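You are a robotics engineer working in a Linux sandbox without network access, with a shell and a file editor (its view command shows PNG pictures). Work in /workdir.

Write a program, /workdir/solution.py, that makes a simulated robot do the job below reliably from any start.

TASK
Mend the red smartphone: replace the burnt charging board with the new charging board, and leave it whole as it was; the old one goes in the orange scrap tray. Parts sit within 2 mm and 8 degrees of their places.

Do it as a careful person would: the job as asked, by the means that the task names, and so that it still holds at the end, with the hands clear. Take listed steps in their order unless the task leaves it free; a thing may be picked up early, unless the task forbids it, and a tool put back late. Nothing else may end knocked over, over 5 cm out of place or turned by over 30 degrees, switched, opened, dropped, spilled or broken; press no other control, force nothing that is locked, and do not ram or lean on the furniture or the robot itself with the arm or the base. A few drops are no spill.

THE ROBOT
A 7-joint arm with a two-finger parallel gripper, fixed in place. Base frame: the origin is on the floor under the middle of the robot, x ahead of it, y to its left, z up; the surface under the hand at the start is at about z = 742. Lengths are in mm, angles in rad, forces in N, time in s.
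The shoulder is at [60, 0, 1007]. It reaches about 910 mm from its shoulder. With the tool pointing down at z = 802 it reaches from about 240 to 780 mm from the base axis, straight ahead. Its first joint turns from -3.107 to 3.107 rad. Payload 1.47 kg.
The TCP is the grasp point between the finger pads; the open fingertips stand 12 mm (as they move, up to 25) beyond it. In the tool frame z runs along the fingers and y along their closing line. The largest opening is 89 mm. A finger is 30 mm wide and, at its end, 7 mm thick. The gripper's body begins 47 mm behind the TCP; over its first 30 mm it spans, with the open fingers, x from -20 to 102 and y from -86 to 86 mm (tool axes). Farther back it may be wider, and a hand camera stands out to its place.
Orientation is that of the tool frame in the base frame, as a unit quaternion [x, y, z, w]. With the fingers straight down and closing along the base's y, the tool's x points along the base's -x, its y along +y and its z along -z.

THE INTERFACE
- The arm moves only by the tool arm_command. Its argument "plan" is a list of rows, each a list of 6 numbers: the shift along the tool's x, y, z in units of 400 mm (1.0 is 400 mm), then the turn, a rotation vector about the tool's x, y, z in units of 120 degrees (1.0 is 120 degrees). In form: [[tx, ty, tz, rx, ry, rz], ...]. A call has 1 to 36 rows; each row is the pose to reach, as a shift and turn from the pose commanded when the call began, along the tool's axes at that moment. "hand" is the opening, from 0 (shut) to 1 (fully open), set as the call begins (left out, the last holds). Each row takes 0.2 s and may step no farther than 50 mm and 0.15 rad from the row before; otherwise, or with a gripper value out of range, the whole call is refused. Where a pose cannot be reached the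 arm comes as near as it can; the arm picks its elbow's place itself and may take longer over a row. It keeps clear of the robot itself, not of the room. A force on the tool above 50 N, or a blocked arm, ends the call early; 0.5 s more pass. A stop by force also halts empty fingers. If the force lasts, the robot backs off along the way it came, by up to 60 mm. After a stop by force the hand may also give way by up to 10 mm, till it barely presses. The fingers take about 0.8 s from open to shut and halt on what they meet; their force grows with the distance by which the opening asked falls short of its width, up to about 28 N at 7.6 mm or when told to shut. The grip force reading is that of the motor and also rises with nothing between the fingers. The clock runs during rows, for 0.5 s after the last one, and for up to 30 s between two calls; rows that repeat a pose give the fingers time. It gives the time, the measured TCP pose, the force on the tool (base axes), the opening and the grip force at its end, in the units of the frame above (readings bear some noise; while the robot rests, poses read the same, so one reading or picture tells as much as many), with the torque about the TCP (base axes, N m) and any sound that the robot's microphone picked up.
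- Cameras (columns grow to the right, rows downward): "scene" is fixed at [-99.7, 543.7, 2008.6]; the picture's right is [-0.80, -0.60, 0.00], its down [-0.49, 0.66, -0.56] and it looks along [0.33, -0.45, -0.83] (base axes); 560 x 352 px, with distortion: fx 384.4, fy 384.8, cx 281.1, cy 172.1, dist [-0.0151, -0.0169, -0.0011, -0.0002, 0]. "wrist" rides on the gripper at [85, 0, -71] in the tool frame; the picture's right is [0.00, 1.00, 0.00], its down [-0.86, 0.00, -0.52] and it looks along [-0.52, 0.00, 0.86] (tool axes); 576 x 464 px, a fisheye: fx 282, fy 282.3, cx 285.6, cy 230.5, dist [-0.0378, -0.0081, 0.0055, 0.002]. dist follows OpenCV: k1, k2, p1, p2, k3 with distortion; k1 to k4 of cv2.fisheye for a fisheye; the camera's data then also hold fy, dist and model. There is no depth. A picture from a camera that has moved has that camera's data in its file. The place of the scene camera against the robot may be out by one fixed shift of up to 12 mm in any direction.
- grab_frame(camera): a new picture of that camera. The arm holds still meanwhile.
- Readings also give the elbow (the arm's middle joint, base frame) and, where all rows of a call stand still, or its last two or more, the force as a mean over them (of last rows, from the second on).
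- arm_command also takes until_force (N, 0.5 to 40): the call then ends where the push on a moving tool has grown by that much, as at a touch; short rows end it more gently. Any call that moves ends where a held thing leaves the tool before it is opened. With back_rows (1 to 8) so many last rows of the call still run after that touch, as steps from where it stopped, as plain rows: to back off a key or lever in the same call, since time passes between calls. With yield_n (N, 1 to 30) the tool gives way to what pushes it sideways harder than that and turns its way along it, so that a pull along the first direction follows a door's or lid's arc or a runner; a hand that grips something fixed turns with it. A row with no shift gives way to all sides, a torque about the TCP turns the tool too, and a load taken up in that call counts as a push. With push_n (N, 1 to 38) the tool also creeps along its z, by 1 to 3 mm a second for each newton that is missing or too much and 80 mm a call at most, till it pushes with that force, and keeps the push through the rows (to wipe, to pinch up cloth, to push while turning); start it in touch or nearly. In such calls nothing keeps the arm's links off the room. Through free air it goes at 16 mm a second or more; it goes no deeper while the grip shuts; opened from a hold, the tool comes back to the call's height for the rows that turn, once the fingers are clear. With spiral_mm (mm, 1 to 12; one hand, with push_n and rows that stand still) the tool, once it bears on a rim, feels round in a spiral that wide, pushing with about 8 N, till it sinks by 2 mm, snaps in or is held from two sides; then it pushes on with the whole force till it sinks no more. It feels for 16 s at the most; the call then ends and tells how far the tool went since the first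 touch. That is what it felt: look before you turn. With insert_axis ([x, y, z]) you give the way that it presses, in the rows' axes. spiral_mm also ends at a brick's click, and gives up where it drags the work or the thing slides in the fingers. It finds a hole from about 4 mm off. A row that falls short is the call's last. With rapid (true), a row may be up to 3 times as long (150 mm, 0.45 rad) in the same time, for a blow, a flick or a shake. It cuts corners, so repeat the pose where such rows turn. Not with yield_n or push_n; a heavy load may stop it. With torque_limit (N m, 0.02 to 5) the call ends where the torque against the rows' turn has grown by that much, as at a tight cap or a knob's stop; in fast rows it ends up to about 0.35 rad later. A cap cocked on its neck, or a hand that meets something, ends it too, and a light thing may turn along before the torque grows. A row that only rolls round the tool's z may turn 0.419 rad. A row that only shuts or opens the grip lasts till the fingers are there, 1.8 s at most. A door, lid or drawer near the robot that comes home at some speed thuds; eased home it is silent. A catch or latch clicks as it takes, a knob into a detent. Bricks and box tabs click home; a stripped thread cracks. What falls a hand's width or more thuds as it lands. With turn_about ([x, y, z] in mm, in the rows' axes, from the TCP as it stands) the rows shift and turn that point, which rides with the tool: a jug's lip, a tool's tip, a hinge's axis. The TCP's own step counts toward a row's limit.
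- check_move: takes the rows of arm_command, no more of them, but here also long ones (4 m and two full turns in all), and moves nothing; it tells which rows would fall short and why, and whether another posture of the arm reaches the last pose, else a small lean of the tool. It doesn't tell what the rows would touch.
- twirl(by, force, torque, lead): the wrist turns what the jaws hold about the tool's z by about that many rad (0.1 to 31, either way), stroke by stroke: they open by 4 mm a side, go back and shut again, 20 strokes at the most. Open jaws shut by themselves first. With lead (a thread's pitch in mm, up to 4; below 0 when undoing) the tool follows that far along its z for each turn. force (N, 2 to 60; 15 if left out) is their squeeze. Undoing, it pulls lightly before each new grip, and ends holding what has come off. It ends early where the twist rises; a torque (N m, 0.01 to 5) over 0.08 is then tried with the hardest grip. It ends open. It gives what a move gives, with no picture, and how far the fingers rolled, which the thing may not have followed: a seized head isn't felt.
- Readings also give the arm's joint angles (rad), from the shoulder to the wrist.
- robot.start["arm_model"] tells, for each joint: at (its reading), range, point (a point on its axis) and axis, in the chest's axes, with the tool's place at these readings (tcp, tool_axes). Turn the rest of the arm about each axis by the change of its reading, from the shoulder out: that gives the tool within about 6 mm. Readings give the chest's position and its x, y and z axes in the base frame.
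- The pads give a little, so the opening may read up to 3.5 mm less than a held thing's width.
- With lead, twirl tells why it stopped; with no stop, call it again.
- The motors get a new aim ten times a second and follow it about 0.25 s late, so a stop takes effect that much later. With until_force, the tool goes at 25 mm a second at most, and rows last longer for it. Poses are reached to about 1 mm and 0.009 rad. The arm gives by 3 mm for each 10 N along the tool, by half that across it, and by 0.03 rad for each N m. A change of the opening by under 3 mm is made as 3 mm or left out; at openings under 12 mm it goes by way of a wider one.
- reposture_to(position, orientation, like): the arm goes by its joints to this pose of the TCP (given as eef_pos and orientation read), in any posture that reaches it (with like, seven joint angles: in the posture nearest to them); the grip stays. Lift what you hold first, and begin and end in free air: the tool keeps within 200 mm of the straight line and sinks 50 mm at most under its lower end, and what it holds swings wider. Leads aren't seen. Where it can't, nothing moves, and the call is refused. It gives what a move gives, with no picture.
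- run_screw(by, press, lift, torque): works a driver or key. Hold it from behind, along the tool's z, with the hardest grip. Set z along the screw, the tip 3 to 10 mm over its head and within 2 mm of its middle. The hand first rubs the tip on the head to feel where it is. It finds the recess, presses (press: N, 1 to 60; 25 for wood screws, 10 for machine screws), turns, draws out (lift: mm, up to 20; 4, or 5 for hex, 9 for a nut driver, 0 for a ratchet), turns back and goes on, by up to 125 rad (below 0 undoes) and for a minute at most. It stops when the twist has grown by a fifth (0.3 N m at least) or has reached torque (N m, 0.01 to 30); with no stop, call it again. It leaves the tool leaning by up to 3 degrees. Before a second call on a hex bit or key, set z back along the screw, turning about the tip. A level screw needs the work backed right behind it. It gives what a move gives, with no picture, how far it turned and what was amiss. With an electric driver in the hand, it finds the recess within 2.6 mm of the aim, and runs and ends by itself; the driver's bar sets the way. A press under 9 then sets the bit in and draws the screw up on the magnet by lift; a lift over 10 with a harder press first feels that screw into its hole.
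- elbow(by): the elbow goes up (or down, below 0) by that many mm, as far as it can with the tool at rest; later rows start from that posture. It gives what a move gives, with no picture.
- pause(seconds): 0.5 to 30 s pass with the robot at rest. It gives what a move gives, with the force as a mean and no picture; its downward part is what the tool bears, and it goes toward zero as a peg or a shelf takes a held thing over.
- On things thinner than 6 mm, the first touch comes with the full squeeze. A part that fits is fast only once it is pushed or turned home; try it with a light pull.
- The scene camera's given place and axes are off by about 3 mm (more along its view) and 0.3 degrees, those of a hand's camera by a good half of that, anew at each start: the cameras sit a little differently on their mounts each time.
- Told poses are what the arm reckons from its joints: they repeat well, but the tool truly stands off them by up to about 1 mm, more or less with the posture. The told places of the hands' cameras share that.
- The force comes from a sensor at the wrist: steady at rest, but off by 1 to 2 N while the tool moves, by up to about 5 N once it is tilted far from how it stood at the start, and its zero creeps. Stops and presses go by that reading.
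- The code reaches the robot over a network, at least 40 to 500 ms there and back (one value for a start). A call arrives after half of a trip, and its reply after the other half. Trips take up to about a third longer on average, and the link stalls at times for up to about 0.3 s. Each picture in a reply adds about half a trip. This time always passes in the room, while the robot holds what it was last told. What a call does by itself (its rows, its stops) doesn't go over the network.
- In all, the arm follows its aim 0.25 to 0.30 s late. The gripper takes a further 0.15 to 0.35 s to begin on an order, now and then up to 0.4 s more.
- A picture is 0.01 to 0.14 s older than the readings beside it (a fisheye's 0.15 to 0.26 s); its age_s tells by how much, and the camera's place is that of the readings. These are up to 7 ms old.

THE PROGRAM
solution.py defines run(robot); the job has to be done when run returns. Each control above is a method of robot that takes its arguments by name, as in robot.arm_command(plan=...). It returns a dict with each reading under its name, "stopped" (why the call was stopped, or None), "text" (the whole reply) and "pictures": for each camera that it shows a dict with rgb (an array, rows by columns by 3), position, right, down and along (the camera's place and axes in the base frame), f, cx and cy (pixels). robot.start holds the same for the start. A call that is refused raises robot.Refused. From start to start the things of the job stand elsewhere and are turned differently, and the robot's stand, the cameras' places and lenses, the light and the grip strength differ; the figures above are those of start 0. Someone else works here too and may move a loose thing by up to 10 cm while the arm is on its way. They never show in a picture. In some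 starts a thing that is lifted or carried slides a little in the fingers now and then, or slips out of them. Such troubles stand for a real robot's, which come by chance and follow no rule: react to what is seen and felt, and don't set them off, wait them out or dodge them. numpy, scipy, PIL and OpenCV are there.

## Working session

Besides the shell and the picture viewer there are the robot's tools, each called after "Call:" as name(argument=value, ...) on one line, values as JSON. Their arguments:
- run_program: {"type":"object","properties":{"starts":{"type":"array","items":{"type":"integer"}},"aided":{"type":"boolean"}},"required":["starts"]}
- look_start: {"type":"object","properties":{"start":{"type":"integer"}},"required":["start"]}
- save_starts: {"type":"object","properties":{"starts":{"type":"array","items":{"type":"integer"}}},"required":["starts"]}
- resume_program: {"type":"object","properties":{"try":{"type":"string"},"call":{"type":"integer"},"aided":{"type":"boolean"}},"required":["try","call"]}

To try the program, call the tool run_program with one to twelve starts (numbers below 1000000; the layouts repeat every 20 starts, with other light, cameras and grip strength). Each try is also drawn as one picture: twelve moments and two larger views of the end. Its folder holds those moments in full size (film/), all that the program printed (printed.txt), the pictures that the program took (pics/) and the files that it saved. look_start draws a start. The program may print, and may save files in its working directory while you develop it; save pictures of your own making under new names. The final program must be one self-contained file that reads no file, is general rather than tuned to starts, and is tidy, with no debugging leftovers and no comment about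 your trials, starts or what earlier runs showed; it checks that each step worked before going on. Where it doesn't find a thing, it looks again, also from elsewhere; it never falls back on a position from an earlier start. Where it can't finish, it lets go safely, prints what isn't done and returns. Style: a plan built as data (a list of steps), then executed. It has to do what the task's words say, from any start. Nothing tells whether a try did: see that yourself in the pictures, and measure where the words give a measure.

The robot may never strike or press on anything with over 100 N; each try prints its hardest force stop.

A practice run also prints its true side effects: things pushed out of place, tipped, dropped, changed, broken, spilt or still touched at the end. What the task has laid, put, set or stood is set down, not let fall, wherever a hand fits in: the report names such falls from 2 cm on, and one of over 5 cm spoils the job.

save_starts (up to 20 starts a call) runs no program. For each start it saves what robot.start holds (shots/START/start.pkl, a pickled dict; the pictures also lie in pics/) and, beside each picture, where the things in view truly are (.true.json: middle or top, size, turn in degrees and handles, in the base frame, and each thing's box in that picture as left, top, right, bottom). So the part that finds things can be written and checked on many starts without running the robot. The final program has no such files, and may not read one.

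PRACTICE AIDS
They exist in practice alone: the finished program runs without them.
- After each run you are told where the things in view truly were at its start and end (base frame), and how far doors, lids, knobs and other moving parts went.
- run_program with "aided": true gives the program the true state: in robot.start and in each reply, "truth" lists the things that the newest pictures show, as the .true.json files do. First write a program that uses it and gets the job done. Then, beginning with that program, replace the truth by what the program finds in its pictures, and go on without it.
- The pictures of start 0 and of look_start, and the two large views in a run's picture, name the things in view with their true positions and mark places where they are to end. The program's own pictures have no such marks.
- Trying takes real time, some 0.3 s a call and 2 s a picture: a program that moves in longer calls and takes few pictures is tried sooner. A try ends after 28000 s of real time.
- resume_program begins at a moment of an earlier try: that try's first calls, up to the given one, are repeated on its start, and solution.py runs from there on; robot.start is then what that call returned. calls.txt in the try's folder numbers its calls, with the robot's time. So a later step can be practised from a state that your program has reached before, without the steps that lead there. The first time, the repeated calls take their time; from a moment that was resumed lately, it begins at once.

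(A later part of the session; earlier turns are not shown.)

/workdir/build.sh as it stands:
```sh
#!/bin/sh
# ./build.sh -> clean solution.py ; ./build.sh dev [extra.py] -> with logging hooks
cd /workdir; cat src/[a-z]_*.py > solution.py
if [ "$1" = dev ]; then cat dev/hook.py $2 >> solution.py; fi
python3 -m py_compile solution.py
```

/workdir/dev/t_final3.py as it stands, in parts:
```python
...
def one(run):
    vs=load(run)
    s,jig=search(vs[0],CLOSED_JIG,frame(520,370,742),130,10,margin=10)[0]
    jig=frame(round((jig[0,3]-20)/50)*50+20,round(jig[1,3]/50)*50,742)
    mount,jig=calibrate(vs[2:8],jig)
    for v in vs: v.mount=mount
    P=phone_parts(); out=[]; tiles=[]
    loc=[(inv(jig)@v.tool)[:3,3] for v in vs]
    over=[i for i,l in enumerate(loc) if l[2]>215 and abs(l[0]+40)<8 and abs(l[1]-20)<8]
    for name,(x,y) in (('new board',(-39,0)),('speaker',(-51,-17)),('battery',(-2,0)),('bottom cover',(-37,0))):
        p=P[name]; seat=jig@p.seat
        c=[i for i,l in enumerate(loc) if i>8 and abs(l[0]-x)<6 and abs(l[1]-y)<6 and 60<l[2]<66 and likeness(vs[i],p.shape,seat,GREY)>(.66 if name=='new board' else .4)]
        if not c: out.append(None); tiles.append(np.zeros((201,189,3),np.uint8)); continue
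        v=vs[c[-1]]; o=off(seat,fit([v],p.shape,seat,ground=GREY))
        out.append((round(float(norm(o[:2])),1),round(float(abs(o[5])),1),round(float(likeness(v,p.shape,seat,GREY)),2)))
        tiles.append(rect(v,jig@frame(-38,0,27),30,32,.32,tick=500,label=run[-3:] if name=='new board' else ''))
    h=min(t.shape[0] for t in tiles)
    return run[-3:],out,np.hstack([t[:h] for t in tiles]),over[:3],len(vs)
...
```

Call:
run_program(starts=[439,479,539])

```text
start 439: the program ran to its end; ended at 544 s after 335 calls; force stops 0; side effects: none; picture: runs/047_start439/film.png
truly, at the start (base frame, mm): new charging board middle [586.0, 201.0, 750.0], turned -122.0 degrees; battery cover middle [570.0, 350.0, 769.0], turned -90.0 degrees; orange scrap tray top [440.0, 401.0, 746.0], turned 64.0 degrees; yellow plug middle [448.0, 94.0, 748.0], turned 0.0 degrees; black plug middle [496.0, 94.0, 748.0], turned 0.0 degrees; red plug middle [400.0, 94.0, 748.0], turned 0.0 degrees; white plug middle [544.0, 92.0, 746.0], turned 0.0 degrees
truly, at the end (base frame, mm): battery cover middle [570.0, 350.0, 769.0], turned -90.0 degrees; burnt charging board middle [437.0, 400.0, 748.0], turned -116.0 degrees; orange scrap tray top [440.0, 401.0, 746.0], turned 64.0 degrees; scrap tray middle [440.0, 401.0, 752.0], turned 64.0 degrees; yellow plug middle [448.0, 94.0, 748.0], turned 0.0 degrees; red plug middle [400.0, 94.0, 748.0], turned 0.0 degrees; black plug middle [496.0, 94.0, 748.0], turned 0.0 degrees; white plug middle [544.0, 92.0, 746.0], turned 0.0 degrees; leaflet middle [848.0, 395.0, 873.0], turned -97.0 degrees
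DOUBT flat [  14.3 -149.     0. ] 0 0.59 0.0
The new board: the fingers missed it.
The new board: it has to be taken anew.
The phone is whole again with the new charging board, and the burnt one lies in the scrap tray.

start 479: the program ran to its end; ended at 580 s after 327 calls; force stops 0; side effects: none; picture: runs/047_start479/film.png
truly, at the start (base frame, mm): new charging board middle [586.0, 201.0, 750.0], turned -122.0 degrees; battery cover middle [570.0, 350.0, 769.0], turned -90.0 degrees; orange scrap tray top [440.0, 401.0, 746.0], turned 64.0 degrees; yellow plug middle [448.0, 94.0, 748.0], turned 0.0 degrees; black plug middle [496.0, 94.0, 748.0], turned 0.0 degrees; red plug middle [400.0, 94.0, 748.0], turned 0.0 degrees; white plug middle [544.0, 92.0, 746.0], turned 0.0 degrees
truly, at the end (base frame, mm): battery cover middle [570.0, 350.0, 769.0], turned -90.0 degrees; burnt charging board middle [438.0, 401.0, 748.0], turned -116.0 degrees; orange scrap tray top [440.0, 401.0, 746.0], turned 64.0 degrees; scrap tray middle [440.0, 401.0, 752.0], turned 64.0 degrees; yellow plug middle [448.0, 94.0, 748.0], turned 0.0 degrees; black plug middle [496.0, 94.0, 748.0], turned 0.0 degrees; red plug middle [400.0, 94.0, 748.0], turned 0.0 degrees; white plug middle [544.0, 92.0, 746.0], turned 0.0 degrees; leaflet middle [848.0, 395.0, 873.0], turned -97.0 degrees
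DOUBT flat [  16.1 -148.2    0. ] 0 0.56 0.0
The new board: it has to be taken anew.
The phone is whole again with the new charging board, and the burnt one lies in the scrap tray.

start 539: the program ran to its end; ended at 627 s after 317 calls; force stops 0; side effects: none; picture: runs/047_start539/film.png
truly, at the start (base frame, mm): new charging board middle [586.0, 201.0, 750.0], turned -122.0 degrees; battery cover middle [570.0, 350.0, 769.0], turned -90.0 degrees; orange scrap tray top [440.0, 401.0, 746.0], turned 64.0 degrees; yellow plug middle [448.0, 94.0, 748.0], turned 0.0 degrees; black plug middle [496.0, 94.0, 748.0], turned 0.0 degrees; red plug middle [400.0, 94.0, 748.0], turned 0.0 degrees; white plug middle [544.0, 92.0, 746.0], turned 0.0 degrees
truly, at the end (base frame, mm): battery cover middle [570.0, 350.0, 769.0], turned -90.0 degrees; burnt charging board middle [438.0, 399.0, 748.0], turned -116.0 degrees; orange scrap tray top [440.0, 401.0, 746.0], turned 64.0 degrees; scrap tray middle [440.0, 401.0, 752.0], turned 64.0 degrees; yellow plug middle [448.0, 94.0, 748.0], turned 0.0 degrees; red plug middle [400.0, 94.0, 748.0], turned 0.0 degrees; black plug middle [496.0, 94.0, 748.0], turned 0.0 degrees; white plug middle [544.0, 92.0, 746.0], turned 0.0 degrees; leaflet middle [848.0, 395.0, 873.0], turned -97.0 degrees
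DOUBT flat [  16.4 -148.6    0. ] 0 0.51 0.0
The new board: it has to be taken anew.
The phone is whole again with the new charging board, and the burnt one lies in the scrap tray.
```

```bash
cd /workdir && ./build.sh && cp -r src bak/src048 && cp solution.py bak/solution_048.py && grep -c "DOUBT\|pickle\|open(" solution.py; awk 'length>120' solution.py | wc -l; tail -5 solution.py; md5sum solution.py
```

```text
0
0
        print("The phone is whole again with the new charging board, and the burnt one lies in the scrap tray.")
    try:
        stand_clear(bench)
    except Trouble as trouble:
        print(f"The hand could not be raised: {trouble}.")
4397336ebdb7f08a5306fcd940431037  solution.py
```

Call:
run_program(starts=[600,601,602,603,604,605,606,607,608,609,610,619])

```text
start 600: the program ran to its end; ended at 438 s after 277 calls; force stops 0; side effects: none; picture: runs/048_start600/film.png
truly, at the start (base frame, mm): new charging board middle [354.0, 255.0, 744.0], turned -58.0 degrees; battery cover middle [470.0, 400.0, 769.0], turned -90.0 degrees; orange scrap tray top [337.0, 382.0, 746.0], turned 83.0 degrees; white plug middle [444.0, 142.0, 746.0], turned 0.0 degrees; black plug middle [396.0, 144.0, 748.0], turned 0.0 degrees; yellow plug middle [348.0, 144.0, 748.0], turned 0.0 degrees; red plug middle [300.0, 144.0, 748.0], turned 0.0 degrees; wiring chart middle [826.0, -70.0, 873.0], turned -90.0 degrees
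truly, at the end (base frame, mm): battery cover middle [470.0, 400.0, 769.0], turned -90.0 degrees; burnt charging board middle [336.0, 384.0, 748.0], turned -97.0 degrees; orange scrap tray top [337.0, 382.0, 746.0], turned 83.0 degrees; scrap tray middle [337.0, 382.0, 752.0], turned 83.0 degrees; yellow plug middle [348.0, 144.0, 748.0], turned 0.0 degrees; red plug middle [300.0, 144.0, 748.0], turned 0.0 degrees; black plug middle [396.0, 144.0, 748.0], turned 0.0 degrees; white plug middle [444.0, 142.0, 746.0], turned 0.0 degrees; leaflet middle [756.0, 433.0, 873.0], turned -87.0 degrees
The phone is whole again with the new charging board, and the burnt one lies in the scrap tray.

start 601: the program ran to its end; ended at 564 s after 322 calls; force stops 0; side effects: none; picture: runs/048_start601/film.png
truly, at the start (base frame, mm): new charging board middle [495.0, 122.0, 744.0], turned -96.0 degrees; battery cover middle [470.0, 300.0, 769.0], turned -90.0 degrees; orange scrap tray top [400.0, 168.0, 746.0], turned -14.0 degrees; white plug middle [444.0, 42.0, 746.0], turned 0.0 degrees; black plug middle [396.0, 44.0, 748.0], turned 0.0 degrees; yellow plug middle [348.0, 44.0, 748.0], turned 0.0 degrees; red plug middle [300.0, 44.0, 748.0], turned 0.0 degrees; scrap tray middle [400.0, 168.0, 752.0], turned -14.0 degrees; wiring chart middle [826.0, -170.0, 873.0], turned -90.0 degrees
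truly, at the end (base frame, mm): battery cover middle [470.0, 300.0, 769.0], turned -90.0 degrees; burnt charging board middle [400.0, 168.0, 748.0], turned 165.0 degrees; orange scrap tray top [400.0, 168.0, 746.0], turned -14.0 degrees; scrap tray middle [400.0, 168.0, 752.0], turned -14.0 degrees; black plug middle [396.0, 44.0, 748.0], turned 0.0 degrees; yellow plug middle [348.0, 44.0, 748.0], turned 0.0 degrees; white plug middle [444.0, 42.0, 746.0], turned 0.0 degrees; red plug middle [300.0, 44.0, 748.0], turned 0.0 degrees; leaflet middle [745.0, 404.0, 873.0], turned -92.0 degrees
The speaker: it slipped out of the fingers.
The new board: it has to be taken anew.
The phone is whole again with the new charging board, and the burnt one lies in the scrap tray.

start 602: the program ran to its end; ended at 660 s after 347 calls; force stops 0; side effects: none; picture: runs/048_start602/film.png
truly, at the start (base frame, mm): new charging board middle [502.0, 229.0, 744.0], turned -83.0 degrees; battery cover middle [470.0, 350.0, 769.0], turned -90.0 degrees; orange scrap tray top [390.0, 207.0, 746.0], turned 75.0 degrees; white plug middle [444.0, 92.0, 746.0], turned 0.0 degrees; black plug middle [396.0, 94.0, 748.0], turned 0.0 degrees; yellow plug middle [348.0, 94.0, 748.0], turned 0.0 degrees; red plug middle [300.0, 94.0, 748.0], turned 0.0 degrees; scrap tray middle [390.0, 207.0, 752.0], turned 75.0 degrees; wiring chart middle [826.0, -120.0, 873.0], turned -90.0 degrees
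truly, at the end (base frame, mm): battery cover middle [470.0, 350.0, 769.0], turned -90.0 degrees; burnt charging board middle [390.0, 210.0, 748.0], turned -105.0 degrees; orange scrap tray top [390.0, 207.0, 746.0], turned 75.0 degrees; scrap tray middle [390.0, 207.0, 752.0], turned 75.0 degrees; black plug middle [396.0, 94.0, 748.0], turned 0.0 degrees; white plug middle [444.0, 92.0, 746.0], turned 0.0 degrees; yellow plug middle [348.0, 94.0, 748.0], turned 0.0 degrees; red plug middle [300.0, 94.0, 748.0], turned 0.0 degrees; leaflet middle [788.0, 370.0, 873.0], turned -94.0 degrees
The new board: it has to be taken anew.
The battery cover: it has to be taken anew.
The phone is whole again with the new charging board, and the burnt one lies in the scrap tray.

start 603: the program ran to its end; ended at 530 s after 315 calls; force stops 0; side effects: none; picture: runs/048_start603/film.png
truly, at the start (base frame, mm): new charging board middle [594.0, 182.0, 744.0], turned -122.0 degrees; battery cover middle [520.0, 300.0, 769.0], turned -90.0 degrees; orange scrap tray top [415.0, 182.0, 746.0], turned -90.0 degrees; scrap tray middle [415.0, 182.0, 752.0], turned -90.0 degrees; red plug middle [350.0, 44.0, 748.0], turned 0.0 degrees; yellow plug middle [398.0, 44.0, 748.0], turned 0.0 degrees
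truly, at the end (base frame, mm): battery cover middle [520.0, 300.0, 769.0], turned -90.0 degrees; burnt charging board middle [413.0, 181.0, 748.0], turned -90.0 degrees; orange scrap tray top [415.0, 182.0, 746.0], turned -90.0 degrees; scrap tray middle [415.0, 182.0, 752.0], turned -90.0 degrees; black plug middle [446.0, 44.0, 748.0], turned 0.0 degrees; yellow plug middle [398.0, 44.0, 748.0], turned 0.0 degrees; red plug middle [350.0, 44.0, 748.0], turned 0.0 degrees; white plug middle [494.0, 42.0, 746.0], turned 0.0 degrees; leaflet middle [828.0, 334.0, 873.0], turned -82.0 degrees
The new board: it has to be taken anew.
The phone is whole again with the new charging board, and the burnt one lies in the scrap tray.

start 604: the program ran to its end; ended at 534 s after 295 calls; force stops 0; side effects: none; picture: runs/048_start604/film.png
truly, at the start (base frame, mm): new charging board middle [484.0, 347.0, 744.0], turned -90.0 degrees; battery cover middle [520.0, 450.0, 769.0], turned -90.0 degrees; orange scrap tray top [618.0, 310.0, 746.0], turned 8.0 degrees; red plug middle [350.0, 194.0, 748.0], turned 0.0 degrees; yellow plug middle [398.0, 194.0, 748.0], turned 0.0 degrees
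truly, at the end (base frame, mm): battery cover middle [520.0, 450.0, 769.0], turned -90.0 degrees; burnt charging board middle [617.0, 311.0, 748.0], turned -172.0 degrees; orange scrap tray top [618.0, 310.0, 746.0], turned 8.0 degrees; scrap tray middle [618.0, 310.0, 752.0], turned 8.0 degrees; white plug middle [494.0, 192.0, 746.0], turned 0.0 degrees; black plug middle [446.0, 194.0, 748.0], turned 0.0 degrees; leaflet middle [848.0, 429.0, 873.0], turned -85.0 degrees; yellow plug middle [398.0, 194.0, 748.0], turned 0.0 degrees; red plug middle [350.0, 194.0, 748.0], turned 0.0 degrees; wiring chart middle [876.0, -20.0, 873.0], turned -90.0 degrees
The phone is whole again with the new charging board, and the burnt one lies in the scrap tray.

start 605: the program ran to its end; ended at 682 s after 336 calls; force stops 0; side effects: none; picture: runs/048_start605/film.png
truly, at the start (base frame, mm): new charging board middle [542.0, 169.0, 744.0], turned -103.0 degrees; battery cover middle [570.0, 350.0, 769.0], turned -90.0 degrees; orange scrap tray top [465.0, 232.0, 746.0], turned -90.0 degrees; red plug middle [400.0, 94.0, 748.0], turned 0.0 degrees; yellow plug middle [448.0, 94.0, 748.0], turned 0.0 degrees; black plug middle [496.0, 94.0, 748.0], turned 0.0 degrees; white plug middle [544.0, 92.0, 746.0], turned 0.0 degrees
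truly, at the end (base frame, mm): battery cover middle [570.0, 350.0, 769.0], turned -90.0 degrees; burnt charging board middle [464.0, 234.0, 748.0], turned -90.0 degrees; orange scrap tray top [465.0, 232.0, 746.0], turned -90.0 degrees; scrap tray middle [465.0, 232.0, 752.0], turned -90.0 degrees; black plug middle [496.0, 94.0, 748.0], turned 0.0 degrees; yellow plug middle [448.0, 94.0, 748.0], turned 0.0 degrees; red plug middle [400.0, 94.0, 748.0], turned 0.0 degrees; white plug middle [544.0, 92.0, 746.0], turned 0.0 degrees; leaflet middle [844.0, 443.0, 873.0], turned -88.0 degrees
The new board: it has to be taken anew.
The phone is whole again with the new charging board, and the burnt one lies in the scrap tray.

start 606: the program ran to its end; ended at 570 s after 302 calls; force stops 0; side effects: none; picture: runs/048_start606/film.png
truly, at the start (base frame, mm): new charging board middle [496.0, 310.0, 744.0], turned -127.0 degrees; battery cover middle [570.0, 450.0, 769.0], turned -90.0 degrees; orange scrap tray top [434.0, 506.0, 746.0], turned 100.0 degrees; black plug middle [496.0, 194.0, 748.0], turned 0.0 degrees; white plug middle [544.0, 192.0, 746.0], turned 0.0 degrees; yellow plug middle [448.0, 194.0, 748.0], turned 0.0 degrees; red plug middle [400.0, 194.0, 748.0], turned 0.0 degrees; wiring chart middle [926.0, -20.0, 873.0], turned -90.0 degrees
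truly, at the end (base frame, mm): battery cover middle [570.0, 450.0, 769.0], turned -90.0 degrees; burnt charging board middle [432.0, 508.0, 748.0], turned -80.0 degrees; orange scrap tray top [434.0, 506.0, 746.0], turned 100.0 degrees; scrap tray middle [434.0, 506.0, 752.0], turned 100.0 degrees; yellow plug middle [448.0, 194.0, 748.0], turned 0.0 degrees; red plug middle [400.0, 194.0, 748.0], turned 0.0 degrees; black plug middle [496.0, 194.0, 748.0], turned 0.0 degrees; white plug middle [544.0, 192.0, 746.0], turned 0.0 degrees; leaflet middle [871.0, 485.0, 873.0], turned -84.0 degrees
The speaker: it slipped out of the fingers.
The phone is whole again with the new charging board, and the burnt one lies in the scrap tray.

start 607: the program ran to its end; ended at 561 s after 323 calls; force stops 0; side effects: none; picture: runs/048_start607/film.png
truly, at the start (base frame, mm): new charging board middle [663.0, 246.0, 744.0], turned -105.0 degrees; battery cover middle [620.0, 400.0, 769.0], turned -90.0 degrees; orange scrap tray top [554.0, 269.0, 746.0], turned -99.0 degrees
truly, at the end (base frame, mm): battery cover middle [620.0, 400.0, 769.0], turned -90.0 degrees; burnt charging board middle [552.0, 270.0, 748.0], turned -99.0 degrees; orange scrap tray top [554.0, 269.0, 746.0], turned -99.0 degrees; scrap tray middle [554.0, 269.0, 752.0], turned -99.0 degrees; black plug middle [546.0, 144.0, 748.0], turned 0.0 degrees; white plug middle [594.0, 142.0, 746.0], turned 0.0 degrees; yellow plug middle [498.0, 144.0, 748.0], turned 0.0 degrees; red plug middle [450.0, 144.0, 748.0], turned 0.0 degrees; leaflet middle [889.0, 557.0, 873.0], turned -87.0 degrees
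The battery: it has to be taken anew.
The phone is whole again with the new charging board, and the burnt one lies in the scrap tray.

start 608: the program ran to its end; ended at 491 s after 287 calls; force stops 0; side effects: none; picture: runs/048_start608/film.png
truly, at the start (base frame, mm): new charging board middle [553.0, 292.0, 744.0], turned -116.0 degrees; battery cover middle [570.0, 400.0, 769.0], turned -90.0 degrees; orange scrap tray top [465.0, 282.0, 746.0], turned -90.0 degrees; scrap tray middle [465.0, 282.0, 752.0], turned -90.0 degrees; red plug middle [400.0, 144.0, 748.0], turned 0.0 degrees; yellow plug middle [448.0, 144.0, 748.0], turned 0.0 degrees; black plug middle [496.0, 144.0, 748.0], turned 0.0 degrees; white plug middle [544.0, 142.0, 746.0], turned 0.0 degrees
truly, at the end (base frame, mm): battery cover middle [570.0, 400.0, 769.0], turned -90.0 degrees; burnt charging board middle [464.0, 284.0, 748.0], turned -90.0 degrees; orange scrap tray top [465.0, 282.0, 746.0], turned -90.0 degrees; scrap tray middle [465.0, 282.0, 752.0], turned -90.0 degrees; black plug middle [496.0, 144.0, 748.0], turned 0.0 degrees; yellow plug middle [448.0, 144.0, 748.0], turned 0.0 degrees; white plug middle [544.0, 142.0, 746.0], turned 0.0 degrees; red plug middle [400.0, 144.0, 748.0], turned 0.0 degrees; leaflet middle [853.0, 471.0, 873.0], turned -97.0 degrees
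The phone is whole again with the new charging board, and the burnt one lies in the scrap tray.

start 609: the program ran to its end; ended at 578 s after 284 calls; force stops 0; side effects: none; picture: runs/048_start609/film.png
truly, at the start (base frame, mm): new charging board middle [549.0, 173.0, 744.0], turned -85.0 degrees; battery cover middle [570.0, 350.0, 769.0], turned -90.0 degrees; orange scrap tray top [675.0, 228.0, 746.0], turned 2.0 degrees; yellow plug middle [448.0, 94.0, 748.0], turned 0.0 degrees; black plug middle [496.0, 94.0, 748.0], turned 0.0 degrees; red plug middle [400.0, 94.0, 748.0], turned 0.0 degrees; white plug middle [544.0, 92.0, 746.0], turned 0.0 degrees; scrap tray middle [675.0, 228.0, 752.0], turned 2.0 degrees
truly, at the end (base frame, mm): battery cover middle [570.0, 350.0, 769.0], turned -90.0 degrees; burnt charging board middle [665.0, 229.0, 748.0], turned -178.0 degrees; orange scrap tray top [674.0, 228.0, 746.0], turned 2.0 degrees; scrap tray middle [674.0, 228.0, 752.0], turned 2.0 degrees; black plug middle [496.0, 94.0, 748.0], turned 0.0 degrees; leaflet middle [885.0, 361.0, 873.0], turned -93.0 degrees; yellow plug middle [448.0, 94.0, 748.0], turned 0.0 degrees; red plug middle [400.0, 94.0, 748.0], turned 0.0 degrees; wiring chart middle [926.0, -120.0, 873.0], turned -90.0 degrees
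The phone is whole again with the new charging board, and the burnt one lies in the scrap tray.

start 610: the program ran to its end; ended at 556 s after 291 calls; force stops 0; side effects: none; picture: runs/048_start610/film.png
truly, at the start (base frame, mm): new charging board middle [541.0, 282.0, 744.0], turned -85.0 degrees; battery cover middle [470.0, 400.0, 769.0], turned -90.0 degrees; orange scrap tray top [365.0, 282.0, 746.0], turned -90.0 degrees; scrap tray middle [365.0, 282.0, 752.0], turned -90.0 degrees; white plug middle [444.0, 142.0, 746.0], turned 0.0 degrees; black plug middle [396.0, 144.0, 748.0], turned 0.0 degrees; yellow plug middle [348.0, 144.0, 748.0], turned 0.0 degrees; red plug middle [300.0, 144.0, 748.0], turned 0.0 degrees; leaflet middle [755.0, 460.0, 873.0], turned -89.0 degrees
truly, at the end (base frame, mm): battery cover middle [470.0, 400.0, 769.0], turned -90.0 degrees; burnt charging board middle [363.0, 283.0, 748.0], turned -90.0 degrees; orange scrap tray top [365.0, 282.0, 746.0], turned -90.0 degrees; scrap tray middle [365.0, 282.0, 752.0], turned -90.0 degrees; black plug middle [396.0, 144.0, 748.0], turned 0.0 degrees; yellow plug middle [348.0, 144.0, 748.0], turned 0.0 degrees; red plug middle [300.0, 144.0, 748.0], turned 0.0 degrees; white plug middle [444.0, 142.0, 746.0], turned 0.0 degrees; leaflet middle [755.0, 460.0, 873.0], turned -89.0 degrees
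The phone is whole again with the new charging board, and the burnt one lies in the scrap tray.

start 619: the program ran to its end; ended at 736 s after 362 calls; force stops 0; side effects: none; picture: runs/048_start619/film.png
truly, at the start (base frame, mm): new charging board middle [586.0, 201.0, 750.0], turned -122.0 degrees; battery cover middle [570.0, 350.0, 769.0], turned -90.0 degrees; orange scrap tray top [440.0, 401.0, 746.0], turned 64.0 degrees; yellow plug middle [448.0, 94.0, 748.0], turned 0.0 degrees; black plug middle [496.0, 94.0, 748.0], turned 0.0 degrees; red plug middle [400.0, 94.0, 748.0], turned 0.0 degrees; white plug middle [544.0, 92.0, 746.0], turned 0.0 degrees; scrap tray middle [440.0, 401.0, 752.0], turned 64.0 degrees
truly, at the end (base frame, mm): battery cover middle [570.0, 350.0, 769.0], turned -90.0 degrees; burnt charging board middle [438.0, 400.0, 748.0], turned -117.0 degrees; orange scrap tray top [440.0, 401.0, 746.0], turned 64.0 degrees; scrap tray middle [440.0, 401.0, 752.0], turned 64.0 degrees; yellow plug middle [448.0, 94.0, 748.0], turned 0.0 degrees; red plug middle [400.0, 94.0, 748.0], turned 0.0 degrees; black plug middle [496.0, 94.0, 748.0], turned 0.0 degrees; white plug middle [544.0, 92.0, 746.0], turned 0.0 degrees; leaflet middle [848.0, 395.0, 873.0], turned -97.0 degrees
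The battery: it slipped out of the fingers.
The speaker: it slipped out of the fingers.
The new board: the fingers missed it.
The new board: it has to be taken anew.
The phone is whole again with the new charging board, and the burnt one lies in the scrap tray.
```

Call:
run_program(starts=[611,612,613,614,615,616,617,618,639,659,622,627])

```text
start 611: the program ran to its end; ended at 730 s after 429 calls; force stops 0; side effects: none; picture: runs/049_start611/film.png
truly, at the start (base frame, mm): new charging board middle [468.0, 189.0, 744.0], turned -84.0 degrees; battery cover middle [470.0, 300.0, 769.0], turned -90.0 degrees; orange scrap tray top [365.0, 182.0, 746.0], turned -90.0 degrees; white plug middle [444.0, 42.0, 746.0], turned 0.0 degrees; black plug middle [396.0, 44.0, 748.0], turned 0.0 degrees; scrap tray middle [365.0, 182.0, 752.0], turned -90.0 degrees; yellow plug middle [348.0, 44.0, 748.0], turned 0.0 degrees; red plug middle [300.0, 44.0, 748.0], turned 0.0 degrees; leaflet middle [746.0, 325.0, 873.0], turned -95.0 degrees
truly, at the end (base frame, mm): battery cover middle [470.0, 300.0, 769.0], turned -90.0 degrees; burnt charging board middle [364.0, 182.0, 748.0], turned -89.0 degrees; orange scrap tray top [365.0, 182.0, 746.0], turned -90.0 degrees; scrap tray middle [365.0, 182.0, 752.0], turned -90.0 degrees; black plug middle [396.0, 44.0, 748.0], turned 0.0 degrees; yellow plug middle [348.0, 44.0, 748.0], turned 0.0 degrees; red plug middle [300.0, 44.0, 748.0], turned 0.0 degrees; white plug middle [444.0, 42.0, 746.0], turned 0.0 degrees; leaflet middle [746.0, 325.0, 873.0], turned -95.0 degrees
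The new board: it has to be taken anew.
The new board: it has to be taken anew.
The battery: it slipped out of the fingers.
The battery: it has to be taken anew.
The battery cover: it has to be taken anew.
The phone is whole again with the new charging board, and the burnt one lies in the scrap tray.

start 612: the program ran to its end; ended at 537 s after 326 calls; force stops 0; side effects: none; picture: runs/049_start612/film.png
truly, at the start (base frame, mm): new charging board middle [551.0, 340.0, 744.0], turned -114.0 degrees; battery cover middle [570.0, 450.0, 769.0], turned -90.0 degrees; orange scrap tray top [465.0, 332.0, 746.0], turned -90.0 degrees; red plug middle [400.0, 194.0, 748.0], turned 0.0 degrees; yellow plug middle [448.0, 194.0, 748.0], turned 0.0 degrees; scrap tray middle [465.0, 332.0, 752.0], turned -90.0 degrees; black plug middle [496.0, 194.0, 748.0], turned 0.0 degrees; white plug middle [544.0, 192.0, 746.0], turned 0.0 degrees
truly, at the end (base frame, mm): battery cover middle [570.0, 450.0, 769.0], turned -90.0 degrees; burnt charging board middle [464.0, 334.0, 748.0], turned -90.0 degrees; orange scrap tray top [465.0, 332.0, 746.0], turned -90.0 degrees; scrap tray middle [465.0, 332.0, 752.0], turned -90.0 degrees; black plug middle [496.0, 194.0, 748.0], turned 0.0 degrees; yellow plug middle [448.0, 194.0, 748.0], turned 0.0 degrees; white plug middle [544.0, 192.0, 746.0], turned 0.0 degrees; red plug middle [400.0, 194.0, 748.0], turned 0.0 degrees; leaflet middle [872.0, 465.0, 873.0], turned -100.0 degrees
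The battery cover: it has to be taken anew.
The phone is whole again with the new charging board, and the burnt one lies in the scrap tray.

start 613: the program ran to its end; ended at 684 s after 384 calls; force stops 0; side effects: none; picture: runs/049_start613/film.png
truly, at the start (base frame, mm): new charging board middle [631.0, 216.0, 744.0], turned -89.0 degrees; battery cover middle [570.0, 350.0, 769.0], turned -90.0 degrees; orange scrap tray top [479.0, 254.0, 746.0], turned 140.0 degrees; scrap tray middle [479.0, 254.0, 752.0], turned 140.0 degrees; yellow plug middle [448.0, 94.0, 748.0], turned 0.0 degrees; red plug middle [400.0, 94.0, 748.0], turned 0.0 degrees; black plug middle [496.0, 94.0, 748.0], turned 0.0 degrees; white plug middle [544.0, 92.0, 746.0], turned 0.0 degrees
truly, at the end (base frame, mm): battery cover middle [570.0, 350.0, 769.0], turned -90.0 degrees; burnt charging board middle [478.0, 253.0, 748.0], turned -40.0 degrees; orange scrap tray top [479.0, 254.0, 746.0], turned 140.0 degrees; scrap tray middle [479.0, 254.0, 752.0], turned 140.0 degrees; black plug middle [496.0, 94.0, 748.0], turned 0.0 degrees; yellow plug middle [448.0, 94.0, 748.0], turned 0.0 degrees; white plug middle [544.0, 92.0, 746.0], turned 0.0 degrees; red plug middle [400.0, 94.0, 748.0], turned 0.0 degrees; leaflet middle [841.0, 431.0, 873.0], turned -88.0 degrees
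The new board: it has to be taken anew.
The new board: it slipped out of the fingers.
The new board: it has to be taken anew.
The phone is whole again with the new charging board, and the burnt one lies in the scrap tray.

start 614: the program ran to its end; ended at 564 s after 334 calls; force stops 0; side effects: none; picture: runs/049_start614/film.png
truly, at the start (base frame, mm): new charging board middle [568.0, 138.0, 744.0], turned -96.0 degrees; battery cover middle [570.0, 300.0, 769.0], turned -90.0 degrees; orange scrap tray top [461.0, 203.0, 746.0], turned 161.0 degrees; scrap tray middle [461.0, 203.0, 752.0], turned 161.0 degrees
truly, at the end (base frame, mm): battery cover middle [570.0, 300.0, 769.0], turned -90.0 degrees; burnt charging board middle [460.0, 203.0, 748.0], turned 161.0 degrees; orange scrap tray top [461.0, 203.0, 746.0], turned 161.0 degrees; scrap tray middle [461.0, 203.0, 752.0], turned 161.0 degrees; yellow plug middle [448.0, 44.0, 748.0], turned 0.0 degrees; black plug middle [496.0, 44.0, 748.0], turned 0.0 degrees; red plug middle [400.0, 44.0, 748.0], turned 0.0 degrees; white plug middle [544.0, 42.0, 746.0], turned 0.0 degrees; leaflet middle [858.0, 367.0, 873.0], turned -96.0 degrees
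The new board: it has to be taken anew.
The speaker: the fingers missed it.
The phone is whole again with the new charging board, and the burnt one lies in the scrap tray.

start 615: the program ran to its end; ended at 520 s after 336 calls; force stops 0; side effects: none; picture: runs/049_start615/film.png
truly, at the start (base frame, mm): new charging board middle [639.0, 347.0, 744.0], turned -113.0 degrees; battery cover middle [570.0, 450.0, 769.0], turned -90.0 degrees; orange scrap tray top [465.0, 332.0, 746.0], turned -90.0 degrees; red plug middle [400.0, 194.0, 748.0], turned 0.0 degrees; scrap tray middle [465.0, 332.0, 752.0], turned -90.0 degrees
truly, at the end (base frame, mm): battery cover middle [570.0, 450.0, 769.0], turned -90.0 degrees; burnt charging board middle [465.0, 334.0, 748.0], turned -90.0 degrees; orange scrap tray top [465.0, 332.0, 746.0], turned -90.0 degrees; scrap tray middle [465.0, 332.0, 752.0], turned -90.0 degrees; black plug middle [496.0, 194.0, 748.0], turned 0.0 degrees; yellow plug middle [448.0, 194.0, 748.0], turned 0.0 degrees; white plug middle [544.0, 192.0, 746.0], turned 0.0 degrees; red plug middle [400.0, 194.0, 748.0], turned 0.0 degrees; leaflet middle [840.0, 512.0, 873.0], turned -95.0 degrees
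The battery: it slipped out of the fingers.
The battery: it has to be taken anew.
The phone is whole again with the new charging board, and the burnt one lies in the scrap tray.

start 616: the program ran to its end; ended at 643 s after 348 calls; force stops 0; side effects: none; picture: runs/049_start616/film.png
truly, at the start (base frame, mm): new charging board middle [518.0, 271.0, 744.0], turned -55.0 degrees; battery cover middle [570.0, 400.0, 769.0], turned -90.0 degrees; orange scrap tray top [434.0, 433.0, 746.0], turned 87.0 degrees; scrap tray middle [434.0, 433.0, 752.0], turned 87.0 degrees; red plug middle [400.0, 144.0, 748.0], turned 0.0 degrees; yellow plug middle [448.0, 144.0, 748.0], turned 0.0 degrees; black plug middle [496.0, 144.0, 748.0], turned 0.0 degrees; white plug middle [544.0, 142.0, 746.0], turned 0.0 degrees
truly, at the end (base frame, mm): battery cover middle [570.0, 400.0, 769.0], turned -90.0 degrees; burnt charging board middle [432.0, 431.0, 748.0], turned -93.0 degrees; orange scrap tray top [434.0, 432.0, 746.0], turned 86.0 degrees; scrap tray middle [434.0, 432.0, 752.0], turned 86.0 degrees; yellow plug middle [448.0, 144.0, 748.0], turned 0.0 degrees; red plug middle [400.0, 144.0, 748.0], turned 0.0 degrees; black plug middle [496.0, 144.0, 748.0], turned 0.0 degrees; white plug middle [544.0, 142.0, 746.0], turned 0.0 degrees; leaflet middle [883.0, 396.0, 873.0], turned -81.0 degrees
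The battery: it slipped out of the fingers.
The battery: it slipped out of the fingers.
The battery: it has to be taken anew.
The phone is whole again with the new charging board, and the burnt one lies in the scrap tray.

start 617: the program ran to its end; ended at 400 s after 269 calls; force stops 0; side effects: none; picture: runs/049_start617/film.png
truly, at the start (base frame, mm): new charging board middle [561.0, 146.0, 744.0], turned -99.0 degrees; battery cover middle [520.0, 300.0, 769.0], turned -90.0 degrees; orange scrap tray top [419.0, 191.0, 746.0], turned -80.0 degrees; scrap tray middle [419.0, 191.0, 752.0], turned -80.0 degrees; black plug middle [446.0, 44.0, 748.0], turned 0.0 degrees; yellow plug middle [398.0, 44.0, 748.0], turned 0.0 degrees; red plug middle [350.0, 44.0, 748.0], turned 0.0 degrees; white plug middle [494.0, 42.0, 746.0], turned 0.0 degrees
truly, at the end (base frame, mm): battery cover middle [520.0, 300.0, 769.0], turned -90.0 degrees; burnt charging board middle [418.0, 189.0, 748.0], turned -80.0 degrees; orange scrap tray top [419.0, 191.0, 746.0], turned -80.0 degrees; scrap tray middle [419.0, 191.0, 752.0], turned -80.0 degrees; black plug middle [446.0, 44.0, 748.0], turned 0.0 degrees; yellow plug middle [398.0, 44.0, 748.0], turned 0.0 degrees; white plug middle [494.0, 42.0, 746.0], turned 0.0 degrees; red plug middle [350.0, 44.0, 748.0], turned 0.0 degrees; leaflet middle [831.0, 307.0, 873.0], turned -99.0 degrees
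The phone is whole again with the new charging board, and the burnt one lies in the scrap tray.

start 618: the program ran to its end; ended at 570 s after 344 calls; force stops 0; side effects: none; picture: runs/049_start618/film.png
truly, at the start (base frame, mm): new charging board middle [530.0, 311.0, 744.0], turned -113.0 degrees; battery cover middle [470.0, 450.0, 769.0], turned -90.0 degrees; orange scrap tray top [365.0, 332.0, 746.0], turned -90.0 degrees; white plug middle [444.0, 192.0, 746.0], turned 0.0 degrees; black plug middle [396.0, 194.0, 748.0], turned 0.0 degrees; yellow plug middle [348.0, 194.0, 748.0], turned 0.0 degrees; red plug middle [300.0, 194.0, 748.0], turned 0.0 degrees; wiring chart middle [826.0, -20.0, 873.0], turned -90.0 degrees; scrap tray middle [365.0, 332.0, 752.0], turned -90.0 degrees
truly, at the end (base frame, mm): battery cover middle [470.0, 450.0, 769.0], turned -90.0 degrees; burnt charging board middle [364.0, 334.0, 748.0], turned -90.0 degrees; orange scrap tray top [365.0, 332.0, 746.0], turned -90.0 degrees; scrap tray middle [365.0, 332.0, 752.0], turned -90.0 degrees; black plug middle [396.0, 194.0, 748.0], turned 0.0 degrees; yellow plug middle [348.0, 194.0, 748.0], turned 0.0 degrees; white plug middle [444.0, 192.0, 746.0], turned 0.0 degrees; red plug middle [300.0, 194.0, 748.0], turned 0.0 degrees; leaflet middle [728.0, 584.0, 873.0], turned -89.0 degrees
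The new board: it has to be taken anew.
The phone is whole again with the new charging board, and the burnt one lies in the scrap tray.

start 639: the program ran to its end; ended at 928 s after 423 calls; force stops 0; side effects: none; picture: runs/049_start639/film.png
truly, at the start (base frame, mm): new charging board middle [586.0, 201.0, 750.0], turned -122.0 degrees; battery cover middle [570.0, 350.0, 769.0], turned -90.0 degrees; orange scrap tray top [440.0, 401.0, 746.0], turned 64.0 degrees; scrap tray middle [440.0, 401.0, 752.0], turned 64.0 degrees; red plug middle [400.0, 94.0, 748.0], turned 0.0 degrees; yellow plug middle [448.0, 94.0, 748.0], turned 0.0 degrees; black plug middle [496.0, 94.0, 748.0], turned 0.0 degrees
truly, at the end (base frame, mm): battery cover middle [570.0, 350.0, 769.0], turned -90.0 degrees; burnt charging board middle [438.0, 401.0, 748.0], turned -116.0 degrees; orange scrap tray top [440.0, 401.0, 746.0], turned 64.0 degrees; scrap tray middle [440.0, 401.0, 752.0], turned 64.0 degrees; yellow plug middle [448.0, 94.0, 748.0], turned 0.0 degrees; red plug middle [400.0, 94.0, 748.0], turned 0.0 degrees; black plug middle [496.0, 94.0, 748.0], turned 0.0 degrees; white plug middle [544.0, 92.0, 746.0], turned 0.0 degrees; leaflet middle [848.0, 395.0, 873.0], turned -97.0 degrees
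The battery: it slipped out of the fingers.
The new board: it slipped out of the fingers.
The battery: it slipped out of the fingers.
The battery: it has to be taken anew.
The phone is whole again with the new charging board, and the burnt one lies in the scrap tray.

start 659: the program ran to its end; ended at 627 s after 327 calls; force stops 0; side effects: none; picture: runs/049_start659/film.png
truly, at the start (base frame, mm): new charging board middle [586.0, 201.0, 750.0], turned -122.0 degrees; battery cover middle [570.0, 350.0, 769.0], turned -90.0 degrees; orange scrap tray top [440.0, 401.0, 746.0], turned 64.0 degrees; yellow plug middle [448.0, 94.0, 748.0], turned 0.0 degrees; red plug middle [400.0, 94.0, 748.0], turned 0.0 degrees; black plug middle [496.0, 94.0, 748.0], turned 0.0 degrees; white plug middle [544.0, 92.0, 746.0], turned 0.0 degrees; scrap tray middle [440.0, 401.0, 752.0], turned 64.0 degrees
truly, at the end (base frame, mm): battery cover middle [570.0, 350.0, 769.0], turned -90.0 degrees; burnt charging board middle [439.0, 401.0, 748.0], turned -116.0 degrees; orange scrap tray top [440.0, 401.0, 746.0], turned 64.0 degrees; scrap tray middle [440.0, 401.0, 752.0], turned 64.0 degrees; yellow plug middle [448.0, 94.0, 748.0], turned 0.0 degrees; red plug middle [400.0, 94.0, 748.0], turned 0.0 degrees; black plug middle [496.0, 94.0, 748.0], turned 0.0 degrees; white plug middle [544.0, 92.0, 746.0], turned 0.0 degrees; leaflet middle [848.0, 395.0, 873.0], turned -97.0 degrees
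The new board: it has to be taken anew.
The phone is whole again with the new charging board, and the burnt one lies in the scrap tray.

start 622: the program ran to its end; ended at 914 s after 422 calls; force stops 0; side effects: none; picture: runs/049_start622/film.png
truly, at the start (base frame, mm): new charging board middle [502.0, 229.0, 744.0], turned -83.0 degrees; battery cover middle [470.0, 350.0, 769.0], turned -90.0 degrees; orange scrap tray top [390.0, 207.0, 746.0], turned 75.0 degrees; scrap tray middle [390.0, 207.0, 752.0], turned 75.0 degrees; black plug middle [396.0, 94.0, 748.0], turned 0.0 degrees; yellow plug middle [348.0, 94.0, 748.0], turned 0.0 degrees; white plug middle [444.0, 92.0, 746.0], turned 0.0 degrees; red plug middle [300.0, 94.0, 748.0], turned 0.0 degrees
truly, at the end (base frame, mm): battery cover middle [470.0, 350.0, 769.0], turned -90.0 degrees; burnt charging board middle [389.0, 211.0, 748.0], turned -94.0 degrees; orange scrap tray top [390.0, 207.0, 746.0], turned 75.0 degrees; scrap tray middle [390.0, 207.0, 752.0], turned 75.0 degrees; black plug middle [396.0, 94.0, 748.0], turned 0.0 degrees; white plug middle [444.0, 92.0, 746.0], turned 0.0 degrees; yellow plug middle [348.0, 94.0, 748.0], turned 0.0 degrees; red plug middle [300.0, 94.0, 748.0], turned 0.0 degrees; leaflet middle [788.0, 370.0, 873.0], turned -94.0 degrees
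The battery: it slipped out of the fingers.
The burnt board: it slipped out of the fingers.
The new board: it has to be taken anew.
The battery: it slipped out of the fingers.
The battery: it has to be taken anew.
The battery cover: it has to be taken anew.
The phone is whole again with the new charging board, and the burnt one lies in the scrap tray.

start 627: the program ran to its end; ended at 454 s after 285 calls; force stops 0; side effects: none; picture: runs/049_start627/film.png
truly, at the start (base frame, mm): new charging board middle [663.0, 246.0, 744.0], turned -105.0 degrees; battery cover middle [620.0, 400.0, 769.0], turned -90.0 degrees; orange scrap tray top [554.0, 269.0, 746.0], turned -99.0 degrees; red plug middle [450.0, 144.0, 748.0], turned 0.0 degrees; yellow plug middle [498.0, 144.0, 748.0], turned 0.0 degrees; black plug middle [546.0, 144.0, 748.0], turned 0.0 degrees; white plug middle [594.0, 142.0, 746.0], turned 0.0 degrees
truly, at the end (base frame, mm): battery cover middle [620.0, 400.0, 769.0], turned -90.0 degrees; burnt charging board middle [554.0, 271.0, 748.0], turned -99.0 degrees; orange scrap tray top [554.0, 269.0, 746.0], turned -99.0 degrees; scrap tray middle [554.0, 269.0, 752.0], turned -99.0 degrees; black plug middle [546.0, 144.0, 748.0], turned 0.0 degrees; white plug middle [594.0, 142.0, 746.0], turned 0.0 degrees; yellow plug middle [498.0, 144.0, 748.0], turned 0.0 degrees; red plug middle [450.0, 144.0, 748.0], turned 0.0 degrees; leaflet middle [889.0, 557.0, 873.0], turned -87.0 degrees
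The phone is whole again with the new charging board, and the burnt one lies in the scrap tray.
```

```bash
cd /workdir/dev; sed -e 's/04\[34\]_/04[89]_/' -e 's/60<l\[2\]<66/60<l[2]<68/' t_final3.py > t_final4.py && rm -f ../view/inner?.png && python3 t_final4.py; cd ..; for k in "slipped" "missed it" "taken anew" "whole again"; do echo "$k: $(grep -l "$k" runs/04[89]_*/printed.txt | wc -l)"; done; cat runs/04[89]_*/printed.txt | sort | uniq -c; md5sum solution.py runs/049_start627/solution.py runs/048_start600/solution.py
```

```text
600 [(0.5, 0.3, 0.86), (0.3, 0.2, 0.78), (0.2, 0.1, 0.71), (0.5, 0.5, 0.53)] [8, 13, 15] 54
601 [(0.3, 0.3, 0.84), (0.6, 0.3, 0.79), (0.1, 0.3, 0.71), (0.5, 0.2, 0.52)] [8, 13, 15] 59
602 [(0.7, 0.5, 0.85), (0.5, 1.2, 0.79), (0.6, 0.5, 0.68), (1.1, 0.1, 0.5)] [8, 17, 19] 66
603 [(0.3, 0.7, 0.81), (0.4, 0.0, 0.74), (0.2, 0.1, 0.67), (0.1, 0.3, 0.54)] [8, 13, 15] 58
604 [(1.0, 0.8, 0.81), (0.4, 1.3, 0.77), (0.6, 0.6, 0.75), (0.5, 0.2, 0.61)] [8, 18, 20] 59
605 [(0.2, 1.2, 0.84), (0.2, 1.5, 0.77), (0.4, 0.6, 0.68), (0.3, 0.3, 0.57)] [8, 28, 30] 72
606 [(0.1, 1.5, 0.82), (0.7, 0.5, 0.81), (0.2, 0.0, 0.74), (0.1, 0.3, 0.56)] [8, 13, 15] 55
607 [(0.6, 1.1, 0.85), (0.1, 1.4, 0.81), (0.3, 0.1, 0.74), (0.3, 0.0, 0.59)] [8, 11, 13] 58
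608 [(0.3, 0.9, 0.82), (0.7, 0.3, 0.72), (0.1, 0.1, 0.69), (0.4, 0.0, 0.49)] [8, 13, 15] 54
609 [(0.3, 1.9, 0.8), (0.3, 1.4, 0.75), (0.5, 0.5, 0.69), (0.5, 0.5, 0.49)] [8, 13, 15] 54
610 [(0.4, 1.0, 0.86), (0.6, 0.3, 0.67), (0.7, 0.4, 0.63), (0.7, 0.1, 0.48)] [8, 13, 15] 54
619 [(0.6, 0.8, 0.8), (0.8, 0.1, 0.65), (0.1, 0.6, 0.66), (0.8, 0.3, 0.42)] [8, 15, 17] 69
611 [(0.4, 0.1, 0.86), (0.9, 0.1, 0.7), (0.2, 0.1, 0.7), (0.4, 0.1, 0.5)] [8, 11, 13] 71
612 [(0.2, 1.3, 0.83), (0.6, 1.7, 0.76), (0.4, 0.5, 0.72), (1.2, 0.4, 0.51)] [8, 13, 15] 58
613 [(0.5, 0.3, 0.81), (0.4, 0.8, 0.75), (0.1, 0.6, 0.68), (0.3, 0.7, 0.52)] [8, 13, 15] 65
614 [(0.8, 0.6, 0.86), (2.1, 1.1, 0.73), (0.4, 0.3, 0.67), (0.5, 0.1, 0.56)] [8, 11, 13] 60
615 [(1.0, 1.1, 0.78), (0.5, 1.1, 0.75), (0.5, 0.4, 0.72), (0.9, 0.2, 0.49)] [8, 13, 15] 58
616 [(0.4, 0.8, 0.83), (0.3, 0.2, 0.81), (0.1, 0.3, 0.76), (0.7, 0.2, 0.55)] [8, 13, 15] 63
617 [(0.4, 0.8, 0.85), (0.2, 0.3, 0.79), (0.1, 0.0, 0.7), (0.1, 0.1, 0.54)] [8, 11, 13] 52
618 [(0.5, 1.7, 0.84), (0.6, 0.1, 0.72), (0.5, 0.7, 0.65), (0.3, 0.3, 0.47)] [8, 13, 15] 61
622 [(0.6, 2.3, 0.82), (0.3, 0.9, 0.83), (0.5, 0.5, 0.73), (0.4, 0.2, 0.58)] [8, 22, 24] 82
627 [(1.0, 0.0, 0.73), (1.3, 0.8, 0.56), (0.6, 0.3, 0.63), (0.9, 0.4, 0.42)] [8, 11, 13] 52
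639 [(0.7, 1.3, 0.83), (0.3, 0.8, 0.82), (0.8, 0.5, 0.68), (0.2, 0.0, 0.62)] [8, 17, 19] 90
659 [(0.6, 0.8, 0.82), (0.7, 0.8, 0.7), (1.2, 0.5, 0.6), (0.7, 0.5, 0.5)] [8, 17, 19] 67
slipped: 9
missed it: 2
taken anew: 16
whole again: 24
      4 The battery cover: it has to be taken anew.
      6 The battery: it has to be taken anew.
      9 The battery: it slipped out of the fingers.
      1 The burnt board: it slipped out of the fingers.
     13 The new board: it has to be taken anew.
      2 The new board: it slipped out of the fingers.
      1 The new board: the fingers missed it.
     24 The phone is whole again with the new charging board, and the burnt one lies in the scrap tray.
      3 The speaker: it slipped out of the fingers.
      1 The speaker: the fingers missed it.
4397336ebdb7f08a5306fcd940431037  solution.py
4397336ebdb7f08a5306fcd940431037  runs/049_start627/solution.py
4397336ebdb7f08a5306fcd940431037  runs/048_start600/solution.py
```

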